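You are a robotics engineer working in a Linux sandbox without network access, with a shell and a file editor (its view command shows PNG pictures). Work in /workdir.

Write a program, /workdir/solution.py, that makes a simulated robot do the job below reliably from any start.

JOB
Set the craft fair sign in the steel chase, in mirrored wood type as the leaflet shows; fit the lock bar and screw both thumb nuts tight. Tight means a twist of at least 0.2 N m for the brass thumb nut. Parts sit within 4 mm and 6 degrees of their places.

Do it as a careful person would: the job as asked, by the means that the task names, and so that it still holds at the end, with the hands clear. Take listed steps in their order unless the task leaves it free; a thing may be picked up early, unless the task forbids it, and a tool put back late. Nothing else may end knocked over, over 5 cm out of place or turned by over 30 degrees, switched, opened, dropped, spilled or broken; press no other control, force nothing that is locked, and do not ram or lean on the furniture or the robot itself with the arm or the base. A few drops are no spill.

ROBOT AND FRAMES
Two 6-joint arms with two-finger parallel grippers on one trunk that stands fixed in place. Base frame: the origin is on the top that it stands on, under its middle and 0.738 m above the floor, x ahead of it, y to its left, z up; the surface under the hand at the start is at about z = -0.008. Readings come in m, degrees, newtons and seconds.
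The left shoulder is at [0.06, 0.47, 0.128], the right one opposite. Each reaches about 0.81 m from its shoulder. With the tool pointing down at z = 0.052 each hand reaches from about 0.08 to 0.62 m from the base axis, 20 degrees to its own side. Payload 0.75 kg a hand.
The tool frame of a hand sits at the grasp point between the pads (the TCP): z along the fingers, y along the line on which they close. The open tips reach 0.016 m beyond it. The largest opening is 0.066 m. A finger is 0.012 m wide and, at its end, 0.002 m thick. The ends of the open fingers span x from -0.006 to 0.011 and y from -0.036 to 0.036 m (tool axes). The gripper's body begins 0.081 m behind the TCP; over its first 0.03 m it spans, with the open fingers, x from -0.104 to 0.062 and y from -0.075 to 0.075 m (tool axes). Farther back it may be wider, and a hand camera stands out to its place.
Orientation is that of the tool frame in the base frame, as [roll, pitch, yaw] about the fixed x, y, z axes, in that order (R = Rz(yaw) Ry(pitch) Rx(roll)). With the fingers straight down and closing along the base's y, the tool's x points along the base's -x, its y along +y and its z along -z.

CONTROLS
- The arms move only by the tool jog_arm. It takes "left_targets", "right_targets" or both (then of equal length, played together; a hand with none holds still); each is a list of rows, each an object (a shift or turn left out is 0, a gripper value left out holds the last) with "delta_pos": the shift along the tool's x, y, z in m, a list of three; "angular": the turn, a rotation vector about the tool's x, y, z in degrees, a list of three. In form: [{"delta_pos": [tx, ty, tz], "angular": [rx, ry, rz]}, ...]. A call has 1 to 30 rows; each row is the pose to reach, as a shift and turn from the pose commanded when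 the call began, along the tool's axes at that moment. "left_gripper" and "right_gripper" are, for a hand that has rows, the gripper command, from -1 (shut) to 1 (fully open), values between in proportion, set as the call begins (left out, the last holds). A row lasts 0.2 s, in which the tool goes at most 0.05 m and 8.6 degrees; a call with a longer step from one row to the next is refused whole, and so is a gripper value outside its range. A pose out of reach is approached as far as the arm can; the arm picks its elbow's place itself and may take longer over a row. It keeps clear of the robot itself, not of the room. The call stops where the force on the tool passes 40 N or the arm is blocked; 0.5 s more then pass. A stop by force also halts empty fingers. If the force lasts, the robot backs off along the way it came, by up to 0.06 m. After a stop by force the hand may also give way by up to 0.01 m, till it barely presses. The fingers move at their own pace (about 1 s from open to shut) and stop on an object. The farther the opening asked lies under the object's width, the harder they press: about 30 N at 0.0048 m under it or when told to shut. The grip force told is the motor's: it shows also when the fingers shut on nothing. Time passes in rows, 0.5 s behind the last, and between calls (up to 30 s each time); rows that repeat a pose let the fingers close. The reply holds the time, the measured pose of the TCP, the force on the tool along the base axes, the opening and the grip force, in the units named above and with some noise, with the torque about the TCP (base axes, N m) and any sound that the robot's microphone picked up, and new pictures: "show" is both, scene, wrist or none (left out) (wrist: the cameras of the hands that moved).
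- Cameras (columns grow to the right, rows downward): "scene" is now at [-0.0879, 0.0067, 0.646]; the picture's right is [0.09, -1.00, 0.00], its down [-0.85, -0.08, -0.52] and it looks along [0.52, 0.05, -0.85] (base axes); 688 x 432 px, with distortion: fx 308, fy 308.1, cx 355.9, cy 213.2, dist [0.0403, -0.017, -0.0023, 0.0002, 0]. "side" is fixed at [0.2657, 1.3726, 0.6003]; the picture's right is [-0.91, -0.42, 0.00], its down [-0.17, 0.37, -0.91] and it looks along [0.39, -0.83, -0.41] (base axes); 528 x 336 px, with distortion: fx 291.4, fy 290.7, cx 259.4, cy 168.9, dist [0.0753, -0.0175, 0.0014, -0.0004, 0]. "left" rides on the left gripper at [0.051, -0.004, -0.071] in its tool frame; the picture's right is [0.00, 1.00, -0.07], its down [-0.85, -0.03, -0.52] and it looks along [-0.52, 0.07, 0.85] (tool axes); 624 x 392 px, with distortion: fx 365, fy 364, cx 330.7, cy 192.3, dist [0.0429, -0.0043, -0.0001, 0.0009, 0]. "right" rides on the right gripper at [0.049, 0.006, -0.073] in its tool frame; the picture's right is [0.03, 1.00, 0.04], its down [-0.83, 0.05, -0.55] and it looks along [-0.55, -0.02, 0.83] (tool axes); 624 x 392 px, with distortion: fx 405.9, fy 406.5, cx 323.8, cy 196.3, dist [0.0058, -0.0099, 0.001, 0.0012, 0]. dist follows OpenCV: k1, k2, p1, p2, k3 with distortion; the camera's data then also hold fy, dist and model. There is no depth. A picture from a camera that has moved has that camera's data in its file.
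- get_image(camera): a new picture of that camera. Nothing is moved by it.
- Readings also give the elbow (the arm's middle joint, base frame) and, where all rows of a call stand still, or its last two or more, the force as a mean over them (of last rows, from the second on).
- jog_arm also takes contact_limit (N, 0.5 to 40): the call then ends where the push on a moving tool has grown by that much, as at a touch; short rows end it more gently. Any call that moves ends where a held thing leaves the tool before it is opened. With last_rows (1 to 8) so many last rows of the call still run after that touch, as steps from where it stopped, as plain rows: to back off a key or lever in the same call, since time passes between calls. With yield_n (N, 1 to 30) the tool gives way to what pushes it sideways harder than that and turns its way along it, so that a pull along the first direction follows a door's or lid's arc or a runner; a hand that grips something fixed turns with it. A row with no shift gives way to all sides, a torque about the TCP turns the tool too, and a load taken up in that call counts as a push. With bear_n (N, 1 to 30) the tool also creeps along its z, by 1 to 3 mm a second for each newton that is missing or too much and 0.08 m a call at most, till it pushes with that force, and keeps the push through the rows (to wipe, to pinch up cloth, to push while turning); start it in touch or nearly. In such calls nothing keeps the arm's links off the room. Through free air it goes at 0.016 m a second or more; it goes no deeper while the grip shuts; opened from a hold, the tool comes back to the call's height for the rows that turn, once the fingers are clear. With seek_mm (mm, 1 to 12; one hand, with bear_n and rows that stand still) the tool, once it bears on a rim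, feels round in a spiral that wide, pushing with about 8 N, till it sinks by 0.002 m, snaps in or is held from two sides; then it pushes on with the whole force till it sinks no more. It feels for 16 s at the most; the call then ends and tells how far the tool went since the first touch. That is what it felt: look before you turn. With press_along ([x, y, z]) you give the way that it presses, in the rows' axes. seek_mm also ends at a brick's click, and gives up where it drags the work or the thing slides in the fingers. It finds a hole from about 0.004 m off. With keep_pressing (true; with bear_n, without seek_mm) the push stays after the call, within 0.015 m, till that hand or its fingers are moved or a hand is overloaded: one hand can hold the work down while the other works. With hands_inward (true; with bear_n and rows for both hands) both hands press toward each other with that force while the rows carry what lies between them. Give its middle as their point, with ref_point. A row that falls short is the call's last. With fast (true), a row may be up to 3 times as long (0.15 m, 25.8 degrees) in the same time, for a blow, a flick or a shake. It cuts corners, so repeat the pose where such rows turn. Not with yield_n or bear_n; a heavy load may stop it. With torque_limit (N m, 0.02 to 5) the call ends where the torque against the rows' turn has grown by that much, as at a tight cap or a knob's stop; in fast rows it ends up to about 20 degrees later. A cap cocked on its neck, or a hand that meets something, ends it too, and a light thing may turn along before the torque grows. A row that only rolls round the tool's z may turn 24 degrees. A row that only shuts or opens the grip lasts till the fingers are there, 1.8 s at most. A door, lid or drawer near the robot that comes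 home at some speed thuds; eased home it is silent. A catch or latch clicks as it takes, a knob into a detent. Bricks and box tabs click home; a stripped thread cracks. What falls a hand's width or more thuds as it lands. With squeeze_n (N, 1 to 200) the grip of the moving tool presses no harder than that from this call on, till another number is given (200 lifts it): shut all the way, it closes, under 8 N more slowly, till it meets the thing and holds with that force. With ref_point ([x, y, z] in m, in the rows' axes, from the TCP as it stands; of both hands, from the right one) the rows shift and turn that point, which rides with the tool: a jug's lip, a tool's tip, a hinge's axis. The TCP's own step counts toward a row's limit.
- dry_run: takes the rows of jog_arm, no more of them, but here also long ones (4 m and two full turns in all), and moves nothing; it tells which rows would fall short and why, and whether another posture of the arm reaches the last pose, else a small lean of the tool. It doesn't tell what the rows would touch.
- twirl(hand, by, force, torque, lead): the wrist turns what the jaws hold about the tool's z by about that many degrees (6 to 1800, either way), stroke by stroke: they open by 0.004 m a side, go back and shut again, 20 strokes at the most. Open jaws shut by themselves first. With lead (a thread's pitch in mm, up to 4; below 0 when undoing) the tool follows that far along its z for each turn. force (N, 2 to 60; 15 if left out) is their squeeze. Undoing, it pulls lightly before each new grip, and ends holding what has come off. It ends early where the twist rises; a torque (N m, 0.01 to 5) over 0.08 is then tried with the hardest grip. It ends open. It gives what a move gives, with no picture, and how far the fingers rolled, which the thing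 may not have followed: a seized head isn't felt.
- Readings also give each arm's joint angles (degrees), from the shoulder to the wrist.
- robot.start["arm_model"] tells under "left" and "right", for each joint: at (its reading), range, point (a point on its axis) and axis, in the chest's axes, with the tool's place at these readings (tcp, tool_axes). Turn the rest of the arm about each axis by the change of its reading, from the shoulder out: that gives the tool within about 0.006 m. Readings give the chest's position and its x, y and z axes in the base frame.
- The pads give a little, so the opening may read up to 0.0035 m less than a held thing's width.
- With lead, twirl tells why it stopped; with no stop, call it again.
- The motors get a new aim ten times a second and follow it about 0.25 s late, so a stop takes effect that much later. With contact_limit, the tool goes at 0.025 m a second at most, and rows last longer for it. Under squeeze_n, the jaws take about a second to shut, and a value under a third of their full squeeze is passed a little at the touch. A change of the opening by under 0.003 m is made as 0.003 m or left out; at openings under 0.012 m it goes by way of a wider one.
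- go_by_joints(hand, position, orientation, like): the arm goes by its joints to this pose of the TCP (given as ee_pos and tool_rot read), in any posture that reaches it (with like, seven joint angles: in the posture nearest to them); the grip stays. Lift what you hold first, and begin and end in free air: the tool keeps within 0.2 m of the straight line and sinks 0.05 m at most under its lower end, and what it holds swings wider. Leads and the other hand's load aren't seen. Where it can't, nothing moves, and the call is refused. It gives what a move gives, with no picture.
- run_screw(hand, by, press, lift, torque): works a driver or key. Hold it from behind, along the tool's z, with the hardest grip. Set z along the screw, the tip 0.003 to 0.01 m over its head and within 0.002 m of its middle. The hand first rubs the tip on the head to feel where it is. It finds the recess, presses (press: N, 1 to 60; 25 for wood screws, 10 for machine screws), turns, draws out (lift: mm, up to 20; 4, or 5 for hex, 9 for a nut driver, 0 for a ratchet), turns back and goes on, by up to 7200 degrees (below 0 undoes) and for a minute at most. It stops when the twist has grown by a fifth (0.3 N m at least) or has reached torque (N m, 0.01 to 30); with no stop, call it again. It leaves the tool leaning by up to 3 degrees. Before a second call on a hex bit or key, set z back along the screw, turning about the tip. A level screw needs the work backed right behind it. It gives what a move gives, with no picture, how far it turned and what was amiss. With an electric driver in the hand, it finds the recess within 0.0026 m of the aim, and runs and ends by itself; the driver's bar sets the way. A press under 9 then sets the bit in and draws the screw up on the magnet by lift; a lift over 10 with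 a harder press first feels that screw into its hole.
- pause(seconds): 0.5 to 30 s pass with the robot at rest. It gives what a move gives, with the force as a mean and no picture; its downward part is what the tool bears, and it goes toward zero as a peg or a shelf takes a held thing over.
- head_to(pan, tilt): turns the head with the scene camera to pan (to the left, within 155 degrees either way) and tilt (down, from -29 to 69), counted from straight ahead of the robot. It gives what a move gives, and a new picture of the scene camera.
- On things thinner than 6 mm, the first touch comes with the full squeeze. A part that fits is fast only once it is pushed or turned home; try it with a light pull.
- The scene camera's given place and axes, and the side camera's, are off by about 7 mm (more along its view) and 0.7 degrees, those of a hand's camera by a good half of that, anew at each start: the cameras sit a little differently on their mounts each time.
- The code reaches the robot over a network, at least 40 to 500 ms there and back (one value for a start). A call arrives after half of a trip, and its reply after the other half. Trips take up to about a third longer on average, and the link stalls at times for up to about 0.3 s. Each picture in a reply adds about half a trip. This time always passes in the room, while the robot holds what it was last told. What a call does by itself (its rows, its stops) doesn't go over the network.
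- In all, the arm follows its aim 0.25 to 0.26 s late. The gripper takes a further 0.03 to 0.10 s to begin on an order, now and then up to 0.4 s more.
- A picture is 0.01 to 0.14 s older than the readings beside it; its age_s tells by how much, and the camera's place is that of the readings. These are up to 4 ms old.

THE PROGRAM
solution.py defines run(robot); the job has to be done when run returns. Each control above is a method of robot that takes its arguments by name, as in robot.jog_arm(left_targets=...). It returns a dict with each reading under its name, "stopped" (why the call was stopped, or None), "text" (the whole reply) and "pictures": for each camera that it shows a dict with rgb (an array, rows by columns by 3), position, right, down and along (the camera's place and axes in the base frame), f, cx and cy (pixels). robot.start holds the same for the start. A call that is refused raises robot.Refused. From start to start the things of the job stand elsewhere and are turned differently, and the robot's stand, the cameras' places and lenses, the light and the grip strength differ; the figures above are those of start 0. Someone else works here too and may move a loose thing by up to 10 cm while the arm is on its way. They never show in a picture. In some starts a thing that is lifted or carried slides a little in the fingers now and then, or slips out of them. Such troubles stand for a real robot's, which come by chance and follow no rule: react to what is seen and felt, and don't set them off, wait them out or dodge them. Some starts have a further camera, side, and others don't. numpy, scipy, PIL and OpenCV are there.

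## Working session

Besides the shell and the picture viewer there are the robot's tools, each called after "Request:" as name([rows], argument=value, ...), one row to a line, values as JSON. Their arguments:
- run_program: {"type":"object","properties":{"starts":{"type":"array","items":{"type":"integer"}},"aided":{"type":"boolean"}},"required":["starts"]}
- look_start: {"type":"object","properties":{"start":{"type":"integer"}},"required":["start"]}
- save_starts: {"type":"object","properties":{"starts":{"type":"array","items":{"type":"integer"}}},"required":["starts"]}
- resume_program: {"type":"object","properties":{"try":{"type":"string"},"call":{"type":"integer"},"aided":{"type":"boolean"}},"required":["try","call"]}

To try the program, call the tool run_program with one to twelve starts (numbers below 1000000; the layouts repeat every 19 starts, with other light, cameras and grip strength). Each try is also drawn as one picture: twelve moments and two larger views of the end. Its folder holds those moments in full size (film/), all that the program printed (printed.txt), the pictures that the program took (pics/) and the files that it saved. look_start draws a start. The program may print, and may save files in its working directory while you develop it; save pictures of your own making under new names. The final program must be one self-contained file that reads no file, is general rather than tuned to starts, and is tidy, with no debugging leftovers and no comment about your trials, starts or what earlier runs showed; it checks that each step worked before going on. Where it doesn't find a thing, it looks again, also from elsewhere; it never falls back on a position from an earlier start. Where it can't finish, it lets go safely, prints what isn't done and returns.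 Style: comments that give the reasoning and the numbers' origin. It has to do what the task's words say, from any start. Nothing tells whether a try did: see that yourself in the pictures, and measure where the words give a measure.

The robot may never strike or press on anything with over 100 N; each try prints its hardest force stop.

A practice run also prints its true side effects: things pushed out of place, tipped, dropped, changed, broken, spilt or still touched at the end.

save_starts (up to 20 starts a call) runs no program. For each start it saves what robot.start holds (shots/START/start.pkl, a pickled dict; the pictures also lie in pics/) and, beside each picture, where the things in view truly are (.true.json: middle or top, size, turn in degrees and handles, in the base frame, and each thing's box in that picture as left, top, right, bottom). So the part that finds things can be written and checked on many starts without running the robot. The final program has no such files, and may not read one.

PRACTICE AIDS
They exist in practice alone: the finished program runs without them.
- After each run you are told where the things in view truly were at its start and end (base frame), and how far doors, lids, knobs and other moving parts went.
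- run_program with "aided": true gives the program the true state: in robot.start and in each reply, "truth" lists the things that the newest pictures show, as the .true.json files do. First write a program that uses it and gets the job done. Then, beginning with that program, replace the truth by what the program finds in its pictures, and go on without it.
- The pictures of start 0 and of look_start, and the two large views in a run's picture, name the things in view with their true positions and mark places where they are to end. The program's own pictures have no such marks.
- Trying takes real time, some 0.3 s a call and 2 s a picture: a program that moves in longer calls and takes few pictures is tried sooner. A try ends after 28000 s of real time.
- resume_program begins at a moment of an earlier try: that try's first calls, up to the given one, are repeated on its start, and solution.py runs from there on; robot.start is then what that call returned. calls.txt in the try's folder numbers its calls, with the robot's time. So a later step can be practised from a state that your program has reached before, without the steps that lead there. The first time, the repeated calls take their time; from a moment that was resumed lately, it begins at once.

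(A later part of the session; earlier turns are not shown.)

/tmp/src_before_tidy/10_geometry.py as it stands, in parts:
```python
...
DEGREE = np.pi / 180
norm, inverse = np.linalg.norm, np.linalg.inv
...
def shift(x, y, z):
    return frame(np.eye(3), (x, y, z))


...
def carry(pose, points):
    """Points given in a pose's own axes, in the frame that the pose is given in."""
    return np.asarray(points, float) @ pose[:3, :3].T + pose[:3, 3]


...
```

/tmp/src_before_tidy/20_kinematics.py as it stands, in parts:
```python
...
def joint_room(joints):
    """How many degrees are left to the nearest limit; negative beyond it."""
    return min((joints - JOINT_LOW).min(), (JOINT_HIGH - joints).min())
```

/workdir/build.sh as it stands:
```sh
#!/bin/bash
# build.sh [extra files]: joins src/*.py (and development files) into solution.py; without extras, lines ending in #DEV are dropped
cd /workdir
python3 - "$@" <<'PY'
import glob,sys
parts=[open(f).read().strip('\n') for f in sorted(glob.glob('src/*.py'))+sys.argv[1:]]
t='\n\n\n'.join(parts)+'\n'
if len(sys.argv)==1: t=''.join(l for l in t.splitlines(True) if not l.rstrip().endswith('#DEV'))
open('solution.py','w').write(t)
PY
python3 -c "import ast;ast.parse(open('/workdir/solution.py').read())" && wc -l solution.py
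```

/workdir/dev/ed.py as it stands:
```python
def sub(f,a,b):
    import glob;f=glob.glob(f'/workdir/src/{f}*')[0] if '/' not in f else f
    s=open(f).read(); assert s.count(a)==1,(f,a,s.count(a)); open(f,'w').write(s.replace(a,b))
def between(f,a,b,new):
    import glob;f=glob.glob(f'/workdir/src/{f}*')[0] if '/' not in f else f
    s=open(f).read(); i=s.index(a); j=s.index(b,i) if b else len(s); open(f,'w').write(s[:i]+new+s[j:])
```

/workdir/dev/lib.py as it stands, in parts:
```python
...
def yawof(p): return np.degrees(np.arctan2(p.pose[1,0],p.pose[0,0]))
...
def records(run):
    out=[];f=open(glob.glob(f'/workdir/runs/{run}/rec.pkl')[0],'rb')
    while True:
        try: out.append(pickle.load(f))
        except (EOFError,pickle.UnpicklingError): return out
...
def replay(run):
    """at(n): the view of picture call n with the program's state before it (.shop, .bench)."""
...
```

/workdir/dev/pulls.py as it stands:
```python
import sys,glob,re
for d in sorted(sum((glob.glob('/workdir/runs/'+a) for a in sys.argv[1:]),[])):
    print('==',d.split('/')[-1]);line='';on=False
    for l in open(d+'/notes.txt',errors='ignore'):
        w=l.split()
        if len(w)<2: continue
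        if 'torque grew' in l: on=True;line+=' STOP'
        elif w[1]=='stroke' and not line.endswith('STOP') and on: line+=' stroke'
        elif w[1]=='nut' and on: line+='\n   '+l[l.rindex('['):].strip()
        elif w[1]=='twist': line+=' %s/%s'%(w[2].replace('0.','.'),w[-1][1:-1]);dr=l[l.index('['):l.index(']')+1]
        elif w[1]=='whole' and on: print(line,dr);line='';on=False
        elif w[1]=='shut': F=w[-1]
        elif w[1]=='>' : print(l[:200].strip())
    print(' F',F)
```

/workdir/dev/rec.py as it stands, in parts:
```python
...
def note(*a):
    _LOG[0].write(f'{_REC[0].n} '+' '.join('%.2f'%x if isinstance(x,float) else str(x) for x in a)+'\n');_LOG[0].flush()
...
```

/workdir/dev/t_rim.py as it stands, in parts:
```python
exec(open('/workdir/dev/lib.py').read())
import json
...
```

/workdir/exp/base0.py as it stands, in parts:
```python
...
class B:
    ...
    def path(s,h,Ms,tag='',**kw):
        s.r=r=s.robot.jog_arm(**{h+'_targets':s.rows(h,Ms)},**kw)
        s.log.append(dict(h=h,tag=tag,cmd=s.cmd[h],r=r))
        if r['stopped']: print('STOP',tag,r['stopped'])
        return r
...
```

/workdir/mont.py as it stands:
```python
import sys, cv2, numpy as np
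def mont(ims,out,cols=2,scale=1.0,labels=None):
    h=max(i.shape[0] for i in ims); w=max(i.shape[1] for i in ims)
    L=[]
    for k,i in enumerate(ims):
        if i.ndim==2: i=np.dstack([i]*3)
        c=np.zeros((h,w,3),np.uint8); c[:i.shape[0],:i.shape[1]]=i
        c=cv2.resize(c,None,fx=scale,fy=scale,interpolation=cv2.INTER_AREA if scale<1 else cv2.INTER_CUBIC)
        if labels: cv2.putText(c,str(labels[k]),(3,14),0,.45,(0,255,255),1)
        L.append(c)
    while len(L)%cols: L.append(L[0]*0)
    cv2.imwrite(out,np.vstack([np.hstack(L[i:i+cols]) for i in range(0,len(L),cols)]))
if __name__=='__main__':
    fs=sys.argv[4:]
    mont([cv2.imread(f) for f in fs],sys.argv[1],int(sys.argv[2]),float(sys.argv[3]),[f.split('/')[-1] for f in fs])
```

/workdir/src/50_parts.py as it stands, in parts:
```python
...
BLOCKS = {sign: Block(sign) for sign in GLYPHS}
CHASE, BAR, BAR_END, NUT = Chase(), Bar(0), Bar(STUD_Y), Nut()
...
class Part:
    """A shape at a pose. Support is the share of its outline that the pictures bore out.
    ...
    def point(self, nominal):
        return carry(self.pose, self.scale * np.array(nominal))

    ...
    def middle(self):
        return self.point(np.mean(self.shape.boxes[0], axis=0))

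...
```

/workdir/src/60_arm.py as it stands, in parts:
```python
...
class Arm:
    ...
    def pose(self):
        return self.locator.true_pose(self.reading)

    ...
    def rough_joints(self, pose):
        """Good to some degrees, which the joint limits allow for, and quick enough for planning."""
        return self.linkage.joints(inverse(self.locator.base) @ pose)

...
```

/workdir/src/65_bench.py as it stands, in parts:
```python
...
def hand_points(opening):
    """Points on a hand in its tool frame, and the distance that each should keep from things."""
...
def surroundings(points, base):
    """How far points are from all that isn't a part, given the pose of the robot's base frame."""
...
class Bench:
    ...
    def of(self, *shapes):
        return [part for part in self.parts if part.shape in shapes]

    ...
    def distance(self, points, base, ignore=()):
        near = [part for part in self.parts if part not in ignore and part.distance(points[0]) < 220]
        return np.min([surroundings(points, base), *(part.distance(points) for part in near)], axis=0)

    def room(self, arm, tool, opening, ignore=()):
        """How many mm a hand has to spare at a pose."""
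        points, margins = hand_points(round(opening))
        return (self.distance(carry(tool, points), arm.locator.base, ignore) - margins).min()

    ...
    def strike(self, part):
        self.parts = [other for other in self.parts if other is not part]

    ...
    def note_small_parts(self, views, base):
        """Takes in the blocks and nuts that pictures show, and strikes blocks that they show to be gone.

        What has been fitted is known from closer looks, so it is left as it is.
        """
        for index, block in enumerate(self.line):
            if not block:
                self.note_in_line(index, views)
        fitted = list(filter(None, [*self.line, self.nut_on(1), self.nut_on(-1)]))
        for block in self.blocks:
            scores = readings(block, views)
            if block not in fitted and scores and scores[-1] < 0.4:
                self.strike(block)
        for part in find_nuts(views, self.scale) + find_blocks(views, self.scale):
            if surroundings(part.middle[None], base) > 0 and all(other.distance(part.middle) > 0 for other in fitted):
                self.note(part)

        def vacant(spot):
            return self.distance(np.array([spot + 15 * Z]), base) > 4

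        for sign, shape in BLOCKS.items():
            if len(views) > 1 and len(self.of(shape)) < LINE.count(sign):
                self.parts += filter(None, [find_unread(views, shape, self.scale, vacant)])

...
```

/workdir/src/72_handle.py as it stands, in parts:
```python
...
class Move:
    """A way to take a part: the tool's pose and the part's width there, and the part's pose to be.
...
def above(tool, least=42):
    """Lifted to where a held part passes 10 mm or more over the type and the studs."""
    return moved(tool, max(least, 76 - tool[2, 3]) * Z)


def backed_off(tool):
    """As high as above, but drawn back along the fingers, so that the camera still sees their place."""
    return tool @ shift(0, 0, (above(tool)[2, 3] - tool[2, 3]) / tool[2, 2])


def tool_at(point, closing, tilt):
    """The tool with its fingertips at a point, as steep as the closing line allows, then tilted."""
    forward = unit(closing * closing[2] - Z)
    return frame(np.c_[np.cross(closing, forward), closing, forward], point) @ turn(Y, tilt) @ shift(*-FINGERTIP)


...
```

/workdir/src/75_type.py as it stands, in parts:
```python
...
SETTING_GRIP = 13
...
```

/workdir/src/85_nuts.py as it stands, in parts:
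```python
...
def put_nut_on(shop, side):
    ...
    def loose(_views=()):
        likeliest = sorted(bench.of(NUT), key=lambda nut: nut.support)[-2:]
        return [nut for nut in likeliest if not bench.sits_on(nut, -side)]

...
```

View /workdir/runs/036_start1007/film.png

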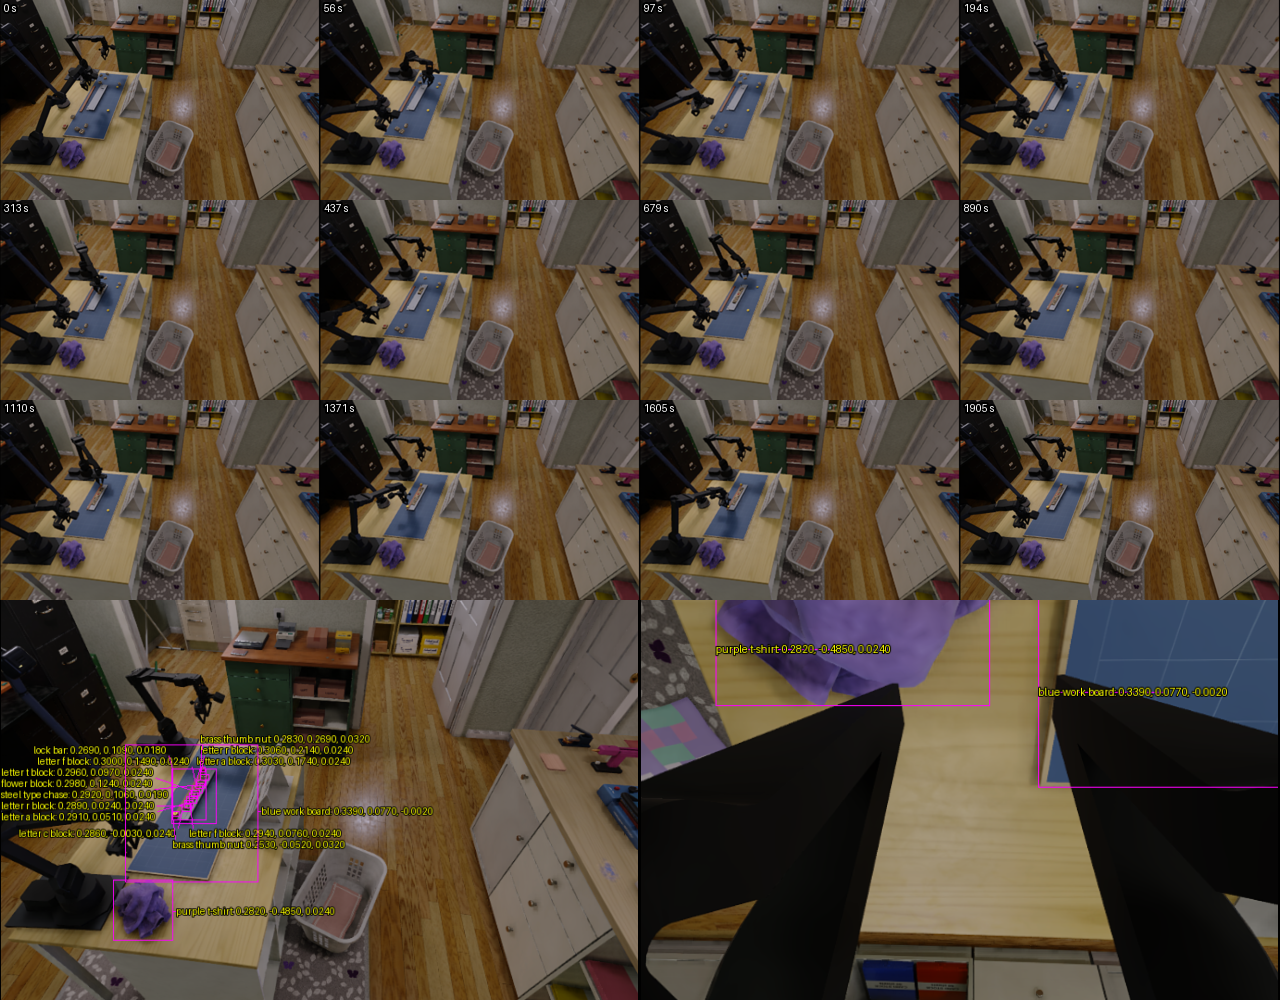

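```bash
cd /workdir && awk '$1>=108 && $1<=200' runs/036_start1007/notes.txt | cut -c1-170; echo; awk '$1>=120 && $1<=235' runs/036_start1017/notes.txt | cut -c1-170; python3 dev/pulls.py '036_*'
```

```text
108   shut -0.9 [-0.51  0.09 -0.85] 24.8
111   held [-0.99 -0.3   0.04  1.   -0.9   0.73] 0.82
111   chase [ 0.26 -0.21  0.  ] 0.78 111
113   low [-3.86 -4.65  1.68]
114   home [-0.52 -0.83  0.59] [-2.3, -0.3, 8.2]
117   chase [-0.13  0.03  0.01] 0.72 137
117   placed True [-0.54 -0.73 -0.    0.    0.    0.07]
117   off 3 [-0.36  0.04 -0.    0.2 ] [-0.54 -0.09 -0.    0.24] [-0.38 -0.82 -0.    0.06]
117 STUCK no hand can take the flower where it lies
156 survey 0.99 RIAFCFRAT* 2 1
156 move flower [-193. -343.   -1.] 0 right True [-43.  45.   9.] tilt 20 20
160   down [-0.04 -0.36 -0.29]
161   shut -0.9 [ 0.05 -0.07 -0.38] 24.6
164   held [-1.32  0.06  1.36 -0.12 -0.3   0.36] 0.77
164   chase [-0.35  0.56 -0.13] 0.84 92
169   low [-4.17 -6.46 -0.16]
170   home [-1.91  0.91 -0.17] [5.7, 14.3, -0.2]
173   chase [-0.08 -0.41 -0.03] 0.85 136
173   placed True [-0.08 -0.59 -0.   -0.    0.    0.14]
173   off 4 [-0.54 -0.09 -0.    0.24] [ 0.13 -0.19 -0.    0.07] [-0.   -0.18 -0.    0.17]
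173 move letter T [110. 248.  11.] 0 left True [-44.  19.   9.] tilt 0 0
178   down [-1.22  0.43  0.17]
180   shut -0.9 [ 0.25  1.01 -0.44] 24.7
183   held [ 0.45 -0.09  0.45  0.05 -0.05  0.22] 0.93
183   chase [0.36 0.02 0.05] 0.76 123
186   low [-4.26 -3.13  1.35]
187   home [-0.4  -0.87  0.18] [-1.8, -1.5, 9.4]
190   chase [-0.11 -0.11  0.01] 0.75 150
190   placed True [-0.35 -0.89 -0.    0.    0.    0.15]
190   off 5 [-0.39 -0.24 -0.    0.19] [-0.36 -0.28 -0.    0.15] [-0.21 -0.78 -0.    0.14]
190 move letter F [ -20. -321.   11.] 0 right True [-45.  -3.   9.] tilt 10 10
196   down [ 0.26 -0.17 -0.59]
197   shut -0.9 [ 0.73  0.17 -0.78] 25.0
200   held [-1.37 -0.26  0.16  1.23 -0.76  0.53] 0.73
200   chase [-0.21  0.18 -0.01] 0.83 135

122 move flower [ -40. -442.    8.] 43 right False [-140. -207.    0.] tilt 13 30
126   down [-0.08 -0.7  -0.36]
127   shut -1.1 [-0.47 -0.4  -1.06] 23.5
130   held [ 0.02 -0.1  -0.28  0.59  0.96  0.15] 0.66
134   placed False [0. 0. 0. 0. 0. 0.]
136 search [-150. -168.    0.]
136 move flower [-141. -207.   12.] 0 left True [-36.  37.   9.] tilt 0 0
141   down [ 0.63  0.87 -1.1 ]
142   shut -0.9 [ 0.74  2.27 -1.78] 24.3
145   held [ 1.19 -0.16 -1.63  0.65  0.27  0.04] 0.82
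145   chase [0.01 0.12 0.  ] 0.82 117
147   low [-3.5  -4.91  1.7 ]
148   home [-0.55 -0.74  0.19] [-2.9, -1.1, 11.2]
151   chase [-0.02 -0.17  0.03] 0.81 139
151   placed True [-0.59 -0.8  -0.    0.   -0.   -0.03]
151   off 4 [-0.38 -0.18  0.    0.  ] [-0.49 -0.5  -0.    0.28] [-0.51 -0.67 -0.    0.05]
151 move letter T [-133. -413.   12.] 0 right False [-140. -178.    0.] tilt 0 0
156   down [ 0.62  0.79 -0.95]
157   shut -1.0 [ 1.03  0.68 -1.26] 24.4
160   held [ 0.73  0.02 -0.46 -0.22 -0.59  0.16] 0.85
164   placed True [ 0.55  0.18  0.    0.    0.   -0.04]
164 move letter T [-139. -178.   12.] 0 left True [-38.   9.   9.] tilt 0 0
169   down [ 1.76  0.68 -0.61]
171   shut -0.9 [ 0.36  0.5  -0.73] 24.2
174   held [-0.81  0.04  0.25  0.24  0.55  0.02] 0.85
174   chase [-0.22 -0.57 -0.12] 0.85 141
177   low [-2.71 -4.66  2.36]
178   home [-0.25 -0.49 -0.05] [-3.1, 0.7, 5.1]
181   chase [ 0.02 -0.08 -0.01] 0.87 194
181   placed True [-0.12 -0.34 -0.   -0.    0.    0.17]
181   off 5 [-0.49 -0.5  -0.    0.28] [-0.51 -0.67 -0.    0.05] [-0.12 -0.26 -0.    0.18]
181 move letter F [-37. 388.  12.] 0 left True [-40. -14.   9.] tilt 0 0
185   down [ 0.56 -0.17  0.28]
186   shut -0.9 [ 0.56 -0.07  0.28] 23.6
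189   held [-0.11 -0.07  1.31  0.32  0.93 -0.08] 0.83
189   chase [ 0.04  0.16 -0.03] 0.87 128
191   low [-3.91 -4.43  2.36]
192   home [-0.35 -0.61 -0.03] [-4.5, 2.7, 5.5]
195   chase [-0.04 -0.03  0.04] 0.84 175
195   placed True [-0.14 -0.32 -0.   -0.    0.    0.18]
195   off 6 [-0.51 -0.67 -0.    0.05] [ 0.01 -0.18 -0.    0.08] [-0.1  -0.3  -0.    0.14]
195 move letter A [  32. -360.   12.] 0 right True [-41. -40.   9.] tilt 20 20
201   down [-0.02  0.81 -0.85]
202   shut -0.9 [-0.12  0.51 -1.25] 24.3
206   held [ 2.72 -0.37 -1.46  0.85  3.75  0.7 ] 0.80
206   chase [-0.03  0.53  0.07] 0.82 86
210   low [-2.4  -3.03  7.88]
210   PUT AWAY [34.9]
217 search [  34. -126.    0.]
217 move letter A [  38. -105.   12.] 0 left True [-41. -40.   9.] tilt 0 0
222   down [-0.13  0.4  -0.6 ]
223   shut -0.9 [ 0.06  0.5  -1.7 ] 23.4
226   held [ 0.57 -0.08 -1.53 -0.09  0.06 -0.15] 0.76
226   chase [ 0.26 -0.02 -0.  ] 0.83 122
228   low [-3.34 -3.29  2.49]
229   home [-0.33 -1.53  0.1 ] [-1.2, -2.8, 7.4]
232   chase [ 0.02 -0.    0.06] 0.79 142
232   placed True [-0.61 -1.36  0.    0.    0.    0.05]
232   off 7 [-0.37 -0.05 -0.    0.11] [-0.56 -0.25 -0.    0.33] [-0.61 -1.4   0.    0.01]
232 move letter R [ -15. -338.   12.] 0 right True [-43. -68.   9.] tilt 20 20
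== 036_start1001
 STOP
   [] .03/3.3 .17/3.0 .24/3.0 .33/3.0 .30/3.0 .44/3.0 [-0.22  0.21]
 STOP
   [] .22/2.8 .25/2.8 .21/3.0 .20/3.3
   [] .20/3.8 .07/3.5 .09/3.5 .11/3.3 .24/3.0 .30/3.0 .42/3.0 [-1.79  0.13]
 F 33.0
== 036_start1007
 STOP
   [] .18/2.0 .20/2.0 .29/2.0 .34/2.0 .24/2.4 .27/2.4 .28/2.4 .23/2.8
   [] .22/2.0 .23/2.0 .28/2.0 .27/2.4 .29/2.4 .27/2.4 .20/2.8
   [] .23/2.0 .24/2.0 .25/2.0 .24/2.4 .24/2.4 .27/2.4 .20/2.8
   [] .21/2.0 .30/2.0 .28/2.0 .27/2.4 .21/2.4 .24/2.8 [0.23 0.09]
 STOP
   [] .18/2.8 .12/2.8 .09/2.8 .08/2.8 .02/2.4 -.05/2.0 .07/2.0 .14/2.0 .20/2.0 .32/2.0 .27/2.0 .32/2.4 .26/2.4 .25/2.4 .20/2.8
   [] .25/2.0 .30/2.4 .23/2.4 .19/2.4 .23/2.8
   [] .20/2.0 .23/2.0 .32/2.0 .24/2.4 .28/2.4 .23/2.8
   [] .10/2.0 .23/2.0 .32/2.0 .25/2.4 .22/2.4 .28/2.8
   [] .10/2.0 .20/2.0 .30/2.0 .28/2.4 .28/2.4 .27/2.4 .19/2.8
   [] .18/2.0 .26/2.0 .32/2.0 .37/2.4 .35/2.4 .26/2.4 [ 2.01 -0.22]
 F 25.0
== 036_start1012
 STOP
   [] .27/3.6 .29/3.6 .37/3.7 .35/3.7 .39/3.8 .34/3.8 .40/4.0 .33/4.1
   [] .31/3.2 .34/3.2 .37/3.4 .49/3.6 [-0.32 -0.46]
 STOP
   [] .33/3.4 .47/3.4 [-0.03  0.05]
 F 32.8
== 036_start1017
 STOP
   [] .20/3.5 .28/3.5 .29/3.7 .35/3.7 .35/3.9 .33/4.1
   [] .15/3.7 .29/3.5 .34/3.5 .37/3.7 .36/3.7 .42/3.9 [-0.4   0.72]
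 STOP
   [] .22/3.5 .29/3.7 .29/3.7 .30/3.9 .24/4.1
   [] .20/3.5 .29/3.5 .34/3.5 .40/3.7 .36/3.7 .31/3.9 .31/4.1
   [] .16/3.5 .23/3.5 .33/3.5 .47/3.7 [0.14 0.08]
 F 24.2
```

```bash
cd /workdir && grep -a "twist\|stroke\|  nut" runs/036_start1007/notes.txt | cut -c1-110 | head -120
```

```text
374   nut [-0.17  0.07] 5.74 0.38 []
378   stroke -150.12 0.02 [2.9, -3.2, 5.3] [ 0.24 -0.33 -1.98]
382   nut [0.06 0.05] 4.74 0.14 []
386   stroke -150.31 0.07 [2.2, -2.7, 5.0] [ 0.09 -0.14 -3.7 ]
390   nut [0.09 0.08] 4.02 0.19 []
395   stroke -150.94 0.00 [1.0, -0.8, 1.6] [ 0.35 -0.38 -4.36]
399   nut [-0.04  0.06] 3.24 0.20 []
403   stroke -150.63 -0.02 [1.3, -1.9, 2.2] [ 0.46 -0.44 -2.37]
407   nut [0.11 0.  ] 2.63 0.18 []
411   stroke -150.32 -0.07 [-0.9, 0.5, 3.0] [-0.15 -0.03 -2.65]
415   nut [ 0.09 -0.02] 1.87 0.16 []
419   stroke -150.52 -0.04 [1.6, -2.8, 1.3] [ 0.26 -0.23 -2.27]
423   nut [ 0.02 -0.03] 1.15 0.10 []
428   stroke 66.71 -0.06 [0.1, -0.1, 0.0] [ 0.92  0.63 -0.69]
431   nut [ 0.06 -0.05] 1.01 0.11 []
438   twist 0.18 lag 0.30 [-0.06 -0.05] 22.00
439   twist 0.20 lag 0.29 [-0.04  0.01] 22.00
440   twist 0.29 lag 0.35 [0.02 0.06] 22.00
441   twist 0.34 lag 0.39 [-0.25  0.23] 22.00
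442   twist 0.24 lag 0.35 [-0.22  0.42] 22.40
443   twist 0.27 lag 0.33 [-0.2   0.51] 22.40
444   twist 0.28 lag 0.33 [-0.24  0.34] 22.40
445   twist 0.23 lag 0.34 [-0.11  0.46] 22.80
448   nut [ 0.03 -0.01] 0.97 0.10 []
453   twist 0.22 lag 0.32 [0.04 0.1 ] 22.00
454   twist 0.23 lag 0.36 [-0.01  0.18] 22.00
455   twist 0.28 lag 0.43 [0.06 0.28] 22.00
456   twist 0.27 lag 0.37 [0.25 0.36] 22.40
457   twist 0.29 lag 0.36 [0.27 0.57] 22.40
458   twist 0.27 lag 0.32 [0.29 0.8 ] 22.40
459   twist 0.20 lag 0.31 [0.21 1.12] 22.80
462   nut [0.04 0.02] 0.87 0.10 []
468   twist 0.23 lag 0.27 [0.06 0.  ] 22.00
469   twist 0.24 lag 0.34 [0.01 0.1 ] 22.00
470   twist 0.25 lag 0.41 [0.07 0.21] 22.00
471   twist 0.24 lag 0.38 [0.07 0.43] 22.40
472   twist 0.24 lag 0.32 [0.2  0.66] 22.40
473   twist 0.27 lag 0.31 [0.22 0.89] 22.40
474   twist 0.20 lag 0.34 [0.16 1.22] 22.80
477   nut [-0.01  0.02] 0.84 0.02 []
482   twist 0.21 lag 0.32 [ 0.04 -0.09] 22.00
483   twist 0.30 lag 0.42 [ 0.13 -0.07] 22.00
484   twist 0.28 lag 0.41 [ 0.17 -0.06] 22.00
485   twist 0.27 lag 0.38 [ 0.09 -0.03] 22.40
486   twist 0.21 lag 0.36 [ 0.14 -0.01] 22.40
487   twist 0.24 lag 0.38 [0.23 0.09] 22.80
524   nut [ 0.2  -0.44] 5.72 0.77 []
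528   stroke 149.60 0.04 [1.0, 0.9, 1.1] [-0.29  0.42 -1.78]
532   nut [ 0.17 -0.39] 4.93 0.68 []
536   stroke 149.19 0.12 [-2.5, -2.1, 3.1] [-0.13  0.81 -1.77]
540   nut [ 0.16 -0.41] 4.08 0.70 []
544   stroke 149.68 0.04 [-0.2, 0.0, 3.1] [ 0.16 -0.01 -1.51]
548   nut [ 0.18 -0.46] 3.38 0.76 []
552   stroke 149.20 0.07 [-1.7, -2.2, 3.4] [ 0.12 -0.22 -2.24]
556   nut [ 0.14 -0.42] 2.53 0.75 []
560   stroke 149.71 0.09 [1.8, 3.4, 7.0] [ 0.13  0.29 -2.51]
564   nut [ 0.18 -0.37] 1.90 0.66 []
568   stroke 149.56 0.07 [1.2, 3.3, 7.8] [ 0.16 -1.01 -1.04]
571   nut [ 0.15 -0.39] 1.02 0.70 []
578   stroke -94.78 -0.16 [-0.4, -1.5, -0.7] [-0.41 -0.04 -1.33]
581   nut [ 0.2 -0.3] 1.11 0.62 []
588   twist 0.18 lag 0.37 [ 0.04 -0.03] 22.80
589   twist 0.12 lag 0.34 [ 0.05 -0.14] 22.80
590   twist 0.09 lag 0.32 [ 0.04 -0.18] 22.80
591   twist 0.08 lag 0.27 [ 0.04 -0.31] 22.80
592   twist 0.02 lag 0.29 [-0.1  -0.33] 22.40
593   twist -0.05 lag 0.20 [-0.12 -0.52] 22.00
594   twist 0.07 lag 0.27 [-0.28 -0.35] 22.00
595   twist 0.14 lag 0.36 [-0.34 -0.46] 22.00
596   twist 0.20 lag 0.44 [-0.4  -0.48] 22.00
597   twist 0.32 lag 0.47 [-0.57 -0.53] 22.00
598   twist 0.27 lag 0.51 [-0.65 -0.56] 22.00
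599   twist 0.32 lag 0.50 [-0.91 -0.83] 22.40
600   twist 0.26 lag 0.45 [-1.09 -0.88] 22.40
601   twist 0.25 lag 0.42 [-1.3  -0.86] 22.40
602   twist 0.20 lag 0.42 [-1.44 -0.61] 22.80
605   nut [ 0.15 -0.37] 1.14 0.70 []
612   twist 0.25 lag 0.50 [0.06 0.  ] 22.00
613   twist 0.30 lag 0.47 [-0.03 -0.02] 22.40
614   twist 0.23 lag 0.48 [-0.05 -0.15] 22.40
615   twist 0.19 lag 0.45 [-0.09 -0.21] 22.40
616   twist 0.23 lag 0.43 [-0.1  -0.24] 22.80
619   nut [ 0.14 -0.37] 1.11 0.68 []
624   twist 0.20 lag 0.43 [ 0.03 -0.02] 22.00
625   twist 0.23 lag 0.51 [ 0.02 -0.11] 22.00
626   twist 0.32 lag 0.52 [ 0.03 -0.22] 22.00
627   twist 0.24 lag 0.44 [-0.07 -0.27] 22.40
628   twist 0.28 lag 0.50 [-0.12 -0.3 ] 22.40
629   twist 0.23 lag 0.46 [-0.34 -0.56] 22.80
632   nut [ 0.14 -0.36] 1.22 0.67 []
640   twist 0.10 lag 0.34 [-0.06 -0.04] 22.00
641   twist 0.23 lag 0.44 [ 0.02 -0.03] 22.00
642   twist 0.32 lag 0.50 [-0.09 -0.12] 22.00
643   twist 0.25 lag 0.49 [-0.21 -0.29] 22.40
644   twist 0.22 lag 0.49 [-0.26 -0.34] 22.40
645   twist 0.28 lag 0.46 [-0.1  -0.25] 22.80
648   nut [ 0.13 -0.32] 1.28 0.57 []
653   twist 0.10 lag 0.37 [ 0.02 -0.02] 22.00
654   twist 0.20 lag 0.45 [-0.03 -0.03] 22.00
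655   twist 0.30 lag 0.52 [-0.06 -0.15] 22.00
656   twist 0.28 lag 0.53 [-0.2  -0.19] 22.40
657   twist 0.28 lag 0.47 [-0.25 -0.05] 22.40
658   twist 0.27 lag 0.46 [-0.41 -0.01] 22.40
659   twist 0.19 lag 0.45 [-0.56 -0.05] 22.80
662   nut [ 0.11 -0.39] 1.09 0.78 []
670   twist 0.18 lag 0.44 [ 0.02 -0.03] 22.00
671   twist 0.26 lag 0.52 [0.59 0.03] 22.00
672   twist 0.32 lag 0.57 [0.86 0.05] 22.00
673   twist 0.37 lag 0.57 [ 1.21 -0.09] 22.40
674   twist 0.35 lag 0.61 [ 1.45 -0.1 ] 22.40
675   twist 0.26 lag 0.56 [ 2.01 -0.22] 22.40
```

```bash
cd /workdir && cat > dev/t_why.py <<'E'
exec(open('/workdir/dev/lib.py').read())
at=replay('036_start1007')
for n in (116,158):
    shop=at.shop(n);b=shop.bench;blk=b.of(BLOCKS['*'])[0];arm=shop.arms[1]
    print(n,blk.middle,yawof(blk),blk.lean,carry(inverse(arm.locator.base),blk.middle),inverse(arm.locator.base)[:3,3],arm.locator.state[3]/DEGREE)
    for (line,w),flip,tilt in itertools.product(blk.shape.grips,(1,-1),(0,10,-10,20,-20,38,-38)):
        tool=tool_at(blk.point((SETTING_GRIP+abs(tilt)/20)*Z),flip*blk.pose[:3,:3]@line,tilt);m=Move(arm,blk,tool,blk.scale*w)
        P=(tool,above(tool),backed_off(tool));pts,mg=hand_points(round(m.opening))
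        d=b.distance(carry(tool,pts),arm.locator.base,[blk])-mg
        print(' ',line,flip,tilt,np.array([joint_room(arm.rough_joints(p)) for p in P]),np.array([b.room(arm,p,m.opening,[blk]) for p in P]),pts[d.argmin()],arm.rough_joints(tool).round())
E
python3 dev/t_why.py
```

```text
116 [-193.07 -343.2    -1.13] -176.22336182840735 0.0 [ 137.14 -258.28    5.71] [349.55  73.29   6.83] -3.2840749897741595
  [0. 1. 0.] 1 0 [21.22 27.21 27.21] [-5.04 34.02 34.02] [10.42 23.    2.  ] [  71.   -9.  144.    0.   45. -110.]
  [0. 1. 0.] 1 10 [19.1  25.15 24.87] [-3.12 34.86 36.79] [12.02 23.   -6.  ] [ 80. -10. 146. -14.  44. -90.]
  [0. 1. 0.] 1 -10 [23.99 29.58 30.5 ] [-7.33 32.94 32.81] [10.42 23.    2.  ] [  62.   -6.  141.   11.   50. -126.]
  [0. 1. 0.] 1 20 [17.68 23.47 23.62] [-0.48 27.62 35.29] [ 8.42 27.37 12.  ] [ 90.  -9. 147. -29.  45. -70.]
  [0. 1. 0.] 1 -20 [27.06 31.75 28.68] [-7.36 32.38 33.03] [10.42 23.    2.  ] [  55.   -1.  138.   19.   57. -138.]
  [0. 1. 0.] 1 38 [17.15 21.57 24.79] [-0.01 20.94 32.26] [ 7.62 25.62 16.  ] [105.  -1. 148. -47.  55. -40.]
  [0. 1. 0.] 1 -38 [13.39 19.14 15.8 ] [-7.34 32.73 45.05] [ 4.58 23.    2.  ] [  46.    9.  131.   28.   70. -152.]
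  [0. 1. 0.] -1 0 [21.59 27.55 27.55] [-7.3  34.02 34.02] [ -7.1 -23.    2. ] [ 69.  -9. 143.   0.  46.  69.]
  [0. 1. 0.] -1 10 [24.44 30.06 31.03] [-7.36 33.91 33.77] [ -7.1 -23.    2. ] [ 61.  -6. 141.  11.  50.  53.]
  [0. 1. 0.] -1 -10 [19.38 25.33 25.01] [-4.75 33.9  35.8 ] [ -7.1 -23.    2. ] [ 79. -10. 146. -14.  44.  88.]
  [0. 1. 0.] -1 20 [27.69 32.75 35.37] [-7.18 34.29 35.05] [ -2.66 -23.    -6.  ] [ 54.  -1. 137.  19.  57.  41.]
  [0. 1. 0.] -1 -20 [17.85 23.49 23.54] [-2.02 33.39 41.  ] [ -7.1  -27.37   2.  ] [ 88. -10. 147. -29.  45. 109.]
  [0. 1. 0.] -1 38 [34.14 37.44 33.72] [-7.36 36.17 46.87] [ -1.26 -23.     2.  ] [ 45.  10. 131.  27.  70.  28.]
  [0. 1. 0.] -1 -38 [17.1  21.37 24.21] [-0.01 18.02 29.76] [ -2.03 -25.62  16.  ] [104.  -2. 148. -47.  55. 139.]
  [1. 0. 0.] 1 0 [21.9  27.84 27.84] [ 0.85 34.11 34.11] [ -2.03 -24.12  16.  ] [ 70.  -9. 143.  -0.  46. -20.]
  [1. 0. 0.] 1 10 [28.6  33.96 35.88] [ 0.51 35.47 37.82] [ -2.03 -24.12  16.  ] [ 73.  -2. 136.  -4.  55. -15.]
  [1. 0. 0.] 1 -10 [15.22 21.57 20.07] [ 0.51 33.05 32.94] [  7.62 -24.12  16.  ] [ 66. -15. 150.   7.  36. -29.]
  [1. 0. 0.] 1 20 [35.15 39.86 41.02] [ 0.19 36.21 44.8 ] [ -2.03 -24.12  16.  ] [ 75.   5. 130.  -6.  65. -12.]
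  [1. 0. 0.] 1 -20 [ 7.4  15.28 12.62] [ 0.19 25.32 25.32] [  7.62 -24.12  16.  ] [ 61. -20. 156.  21.  27. -47.]
  [1. 0. 0.] 1 38 [38.11 26.98 22.98] [-0.24 37.76 20.  ] [ -2.03 -24.12  16.  ] [ 78.  18. 119.  -8.  81.  -9.]
  [1. 0. 0.] 1 -38 [-2.5   4.19  0.75] [-22.81   4.84 -22.65] [  62.   75. -111.] [  46.  -22.  168.   79.   26. -115.]
  [1. 0. 0.] -1 0 [5.76 5.76 5.76] [ 0.85 34.11 34.11] [-2.03 24.12 16.  ] [ 70. -10. 144.  -0.  45. 159.]
  [1. 0. 0.] -1 10 [14.23 12.73 14.21] [-10.6   20.91  10.46] [-104.  -75.  -81.] [ 66. -16. 151.   7.  36. 150.]
  [1. 0. 0.] -1 -10 [0.44 1.36 0.75] [ 0.51 34.51 36.85] [ 7.62 24.12 16.  ] [ 73.  -3. 137.  -4.  55. 165.]
  [1. 0. 0.] -1 20 [ 7.27 14.59 11.93] [-32.46   4.37 -17.44] [-104.  -75.  -81.] [ 60. -20. 157.  22.  27. 131.]
  [1. 0. 0.] -1 -20 [-2.77 -1.5  -2.34] [ 0.19 34.41 42.83] [ 7.62 24.12 16.  ] [ 75.   4. 131.  -6.  65. 168.]
  [1. 0. 0.] -1 38 [-3.33  3.76  0.45] [-53.47 -14.14 -59.04] [-104.  -75.  -81.] [ 44. -21. 168.  81.  27.  61.]
  [1. 0. 0.] -1 -38 [-5.94 -4.44 -5.22] [-0.24 34.49 52.9 ] [ 7.62 24.12 16.  ] [ 77.  17. 120.  -8.  81. 171.]
158 [-192.99 -343.17   -1.13] -176.2877474391329 0.0 [ 137.03 -258.46    6.1 ] [349.41  73.06   7.23] -3.291310864124408
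  [0. 1. 0.] 1 0 [21.21 27.22 27.22] [12.85 49.62 49.62] [-2.03 25.62 16.  ] [  71.   -9.  144.    0.   46. -110.]
  [0. 1. 0.] 1 10 [19.1  25.17 24.89] [12.51 46.78 44.42] [-2.03 25.62 16.  ] [ 80. -11. 146. -14.  44. -90.]
  [0. 1. 0.] 1 -10 [23.97 29.58 30.49] [12.51 53.29 57.34] [ 7.62 25.62 16.  ] [  62.   -6.  141.   11.   51. -126.]
  [0. 1. 0.] 1 20 [17.7  23.5  23.66] [12.19 28.01 35.4 ] [-2.03 25.62 16.  ] [ 90.  -9. 147. -29.  46. -70.]
  [0. 1. 0.] 1 -20 [27.13 31.83 28.75] [12.19 57.76 58.36] [ 7.62 25.62 16.  ] [  55.   -2.  138.   19.   57. -138.]
  [0. 1. 0.] 1 38 [17.17 21.61 24.85] [11.76 21.33 32.36] [-2.03 25.62 16.  ] [105.  -1. 148. -46.  55. -40.]
  [0. 1. 0.] 1 -38 [13.44 19.2  15.84] [-2.52 56.42 55.6 ] [ 68.  22. -64.] [  46.    9.  131.   28.   70. -152.]
  [0. 1. 0.] -1 0 [21.58 27.56 27.56] [12.85 52.89 52.89] [ -2.03 -25.62  16.  ] [ 69.  -9. 143.   0.  46.  69.]
  [0. 1. 0.] -1 10 [24.42 30.06 31.03] [12.51 57.04 60.2 ] [ -2.03 -25.62  16.  ] [ 61.  -6. 141.  11.  51.  53.]
  [0. 1. 0.] -1 -10 [19.38 25.35 25.03] [12.51 49.48 46.6 ] [  7.62 -25.62  16.  ] [ 79. -11. 146. -14.  44.  88.]
  [0. 1. 0.] -1 20 [27.66 32.74 35.35] [12.19 61.81 60.27] [ -2.03 -25.62  16.  ] [ 54.  -1. 137.  19.  57.  41.]
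  [0. 1. 0.] -1 -20 [17.86 23.52 23.58] [12.19 42.38 42.38] [  7.62 -25.62  16.  ] [ 88. -10. 147. -29.  46. 109.]
  [0. 1. 0.] -1 38 [34.08 37.39 33.68] [-3.47 46.46 46.9 ] [-104.  -45.  -81.] [ 45.  10. 131.  27.  70.  28.]
  [0. 1. 0.] -1 -38 [17.12 21.41 24.27] [11.76 18.02 30.16] [  7.62 -25.62  16.  ] [104.  -2. 148. -47.  55. 138.]
  [1. 0. 0.] 1 0 [21.89 27.85 27.85] [ 0.85 52.83 52.83] [ -2.03 -24.12  16.  ] [ 70.  -9. 143.  -0.  46. -20.]
  [1. 0. 0.] 1 10 [28.6  33.97 35.88] [ 0.51 59.89 59.89] [ -2.03 -24.12  16.  ] [ 73.  -2. 136.  -4.  55. -15.]
  [1. 0. 0.] 1 -10 [15.22 21.59 20.09] [ 0.51 40.05 40.05] [  7.62 -24.12  16.  ] [ 66. -15. 150.   7.  36. -29.]
  [1. 0. 0.] 1 20 [35.14 39.86 40.95] [ 0.19 60.27 50.43] [ -2.03 -24.12  16.  ] [ 75.   5. 130.  -6.  65. -12.]
  [1. 0. 0.] 1 -20 [ 7.51 15.29 12.64] [ 0.19 25.71 25.71] [  7.62 -24.12  16.  ] [ 61. -20. 156.  21.  28. -47.]
  [1. 0. 0.] 1 38 [38.06 26.92 22.92] [-0.24 44.23 20.15] [ -2.03 -24.12  16.  ] [ 78.  18. 119.  -8.  81.  -9.]
  [1. 0. 0.] 1 -38 [-2.53  4.2   0.77] [-22.42   4.6  -22.77] [  62.   75. -111.] [  46.  -22.  168.   79.   26. -115.]
  [1. 0. 0.] -1 0 [5.68 5.68 5.68] [ 0.85 41.23 41.23] [-2.03 24.12 16.  ] [ 70. -10. 144.  -0.  46. 159.]
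  [1. 0. 0.] -1 10 [14.22 12.62 14.09] [-10.21  20.82  10.36] [-104.  -75.  -81.] [ 66. -16. 151.   7.  36. 150.]
  [1. 0. 0.] -1 -10 [0.39 1.3  0.69] [ 0.51 58.92 58.92] [ 7.62 24.12 16.  ] [ 73.  -3. 137.  -4.  55. 165.]
  [1. 0. 0.] -1 20 [ 7.38 14.61 11.95] [-32.07   4.27 -17.55] [-104.  -75.  -81.] [ 60. -20. 157.  22.  27. 131.]
  [1. 0. 0.] -1 -20 [-2.81 -1.55 -2.38] [ 0.19 58.36 58.36] [ 7.62 24.12 16.  ] [ 75.   4. 131.  -6.  65. 168.]
  [1. 0. 0.] -1 38 [-3.35  3.77  0.47] [-53.57 -14.25 -59.41] [-104.  -75.  -81.] [ 44. -22. 168.  80.  27.  62.]
  [1. 0. 0.] -1 -38 [-5.97 -4.48 -5.25] [-0.24 58.7  53.01] [ 7.62 24.12 16.  ] [ 77.  17. 120.  -8.  81. 171.]
```

```bash
cd /workdir && cat > dev/t_why2.py <<'E'
exec(open('/workdir/dev/lib.py').read())
at=replay('036_start1007')
b=at.shop(116).bench
for p in b.parts: print(p.shape.name,p.middle,round(p.lean),round(p.support,2))
E
python3 dev/t_why2.py; awk '$1<=70' runs/036_start1007/notes.txt | cut -c1-170; grep -ah "survey" runs/02[5678]_*/notes.txt runs/03*/notes.txt | awk '{print length($4), $5, $6}' | sort | uniq -c
```

```text
chase [-48.    27.29   4.3 ] 0 0.89
lock bar [-134.65    0.03    5.58] 0 0.82
thumb nut [102.07 194.39   7.41] 0 0.89
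thumb nut [-180.72 -360.53   14.91] 91 0.54
thumb nut [-59.5  543.94  27.14] 80 0.53
letter C [-72.61 323.99  10.87] 0 0.87
letter T [110.   248.31  10.87] 0 0.88
thumb nut [ 108.1  -133.71    7.41] 0 0.95
letter F [ -19.53 -321.32   10.87] 0 0.91
letter A [ -28.41 -381.81   10.87] 0 0.93
flower [-193.07 -343.2    -1.13] 0 0.94
letter R [ -77.62 -362.99   10.87] 0 0.88
letter R [-40.09 135.46  19.47] 0 0.92
letter I [-40.65 115.56  19.47] 0 0.79
letter A [-41.48  94.57  19.47] 0 0.84
29 mount [-0.99  1.63 -5.03  0.03 -0.1   0.11] 1.00 0.05
42 mount [-0.54 -1.91 -0.3  -0.15 -0.27  0.41] 1.00 0.06
42   unread [ -50. -375.   17.] [ 0.97 -0.24  0.  ] 0.46 0.00 2
42   unread [ -52. -374.   17.] [-0.97  0.24 -0.  ] 0.46 -0.08 2
42   unread [ -48. -377.   11.] [-0. -0. -1.] 0.49 0.00 2
42   unread [ -48. -377.   11.] [-0. -0. -1.] 0.49 0.00 2
44 search [-100.  -68.    0.]
44 survey 0.99 CFAITFA*RR 4 1
44 move letter R [-169. -246.   11.] 0 right False [ 37. -74.   0.] tilt 0 0
48   down [-0.04 -0.74 -0.83]
49   shut -0.9 [ 0.11 -0.32 -1.  ] 25.3
52   held [-0.93  0.09 -0.61 -0.19 -1.05  0.1 ] 0.82
56   placed True [-1.52 -0.21  0.   -0.    0.   -0.35]
56 move letter R [ 35. -74.  11.] 0 left True [-40. 136.   9.] tilt 0 0
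61   down [ 0.26  0.18 -2.1 ]
62   shut -0.9 [ 0.34  0.58 -3.19] 25.0
65   held [-0.35 -0.34 -3.49  1.2  -0.74  0.33] 0.85
65   chase [ 0.01 -0.29 -0.01] 0.80 65
67   low [-3.13 -3.34  2.11]
68   home [-0.47 -0.39  0.94] [-4.8, 2.7, 2.0]
     41 10 2 1
      4 10 3 1
      1 10 4 1
```

```bash
cd /workdir && cat > dev/t_why3.py <<'E'
exec(open('/workdir/dev/lib.py').read())
for d in sorted(glob.glob('/workdir/runs/02[2-9]_*')+glob.glob('/workdir/runs/03*')):
    if not os.path.exists(d+'/rec.pkl'): continue
    seen=set()
    for n,(_,_,r) in enumerate(records(os.path.basename(d))):
        if isinstance(r,dict) and r.get('snap'):
            for k,pose,sc,su in r['snap'][0]:
                if k=='thumb nut' and su<.75 and round(su,4) not in seen:
                    seen.add(round(su,4));p=Part(NUT,pose,sc,su)
                    print(os.path.basename(d),n,p.middle,round(p.lean),round(su,2),surroundings(p.middle[None],shift(-370,-100,0)).round(1))
E
python3 dev/t_why3.py
```

```text
022_start10 351 [125.38 -51.11  24.58] 91 0.55 [24.6]
027_start26 43 [124.88  93.19   7.62] 0 0.73 [7.6]
027_start30 43 [-151.44  541.21   29.87] 86 0.53 [41.9]
028_start103 940 [-49.6   50.01  33.05] 99 0.61 [33.]
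028_start103 1095 [  96.3  -160.37   26.79] 93 0.52 [26.8]
032_start110 498 [81.81 24.86 22.93] 93 0.65 [22.9]
032_start110 506 [88.64 30.66 11.34] 90 0.61 [11.3]
032_start120 257 [106.51  -7.66   7.52] 180 0.72 [7.5]
032_start121 45 [124.59  93.18   7.63] 0 0.69 [7.6]
036_start1001 45 [-167.38  492.98   28.3 ] 89 0.74 [40.3]
036_start1007 43 [-180.72 -360.53   14.91] 91 0.54 [18.4]
036_start1007 43 [-59.5  543.94  27.14] 80 0.53 [39.1]
```

```bash
cd /workdir && cat > /tmp/e3.py <<'E'
exec(open('dev/ed.py').read())
sub('65','''                self.note(part)

        def vacant''','''                self.note(part)
        # Shade on yellow wood can pass for a nut on its rim. There are but two, so the likeliest are kept.
        for nut in sorted(self.of(NUT), key=lambda nut: (nut.lean < 8, nut.support))[:-2]:
            self.strike(nut)

        def vacant''')
sub('85','''        likeliest = sorted(bench.of(NUT), key=lambda nut: nut.support)[-2:]
        return [nut for nut in likeliest if''','''        return [nut for nut in bench.of(NUT) if''')
E
python3 /tmp/e3.py; ./build.sh dev/rec.py; ls dev exp | tr '\n' ' '
```

```text
2681 solution.py
dev: cmdlog.py ed.py jlog.py lib.py mkstate.py ov.py ov2.py ov3.py pulls.py rec.py show.py state.py sum.sh t.py t_ch.py t_cover.py t_dry.py t_f.py t_find.py t_glyph.py t_h.py t_hard.py t_heldnut.py t_lead.py t_line.py t_loc.py t_n2.py t_n3.py t_n4.py t_nut.py t_nuts.py t_nutzoom.py t_onstud.py t_plan.py t_pull.py t_recall.py t_rim.py t_seat.py t_seat2.py t_seat3.py t_seat4.py t_seat5.py t_why.py t_why2.py t_why3.py tr.py x.py  exp: base0.py e1.py e2.py e3.py g0.py measure_chase.py measure_finger.py t1.py t2.py t3.py t4.py t5.py 
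```

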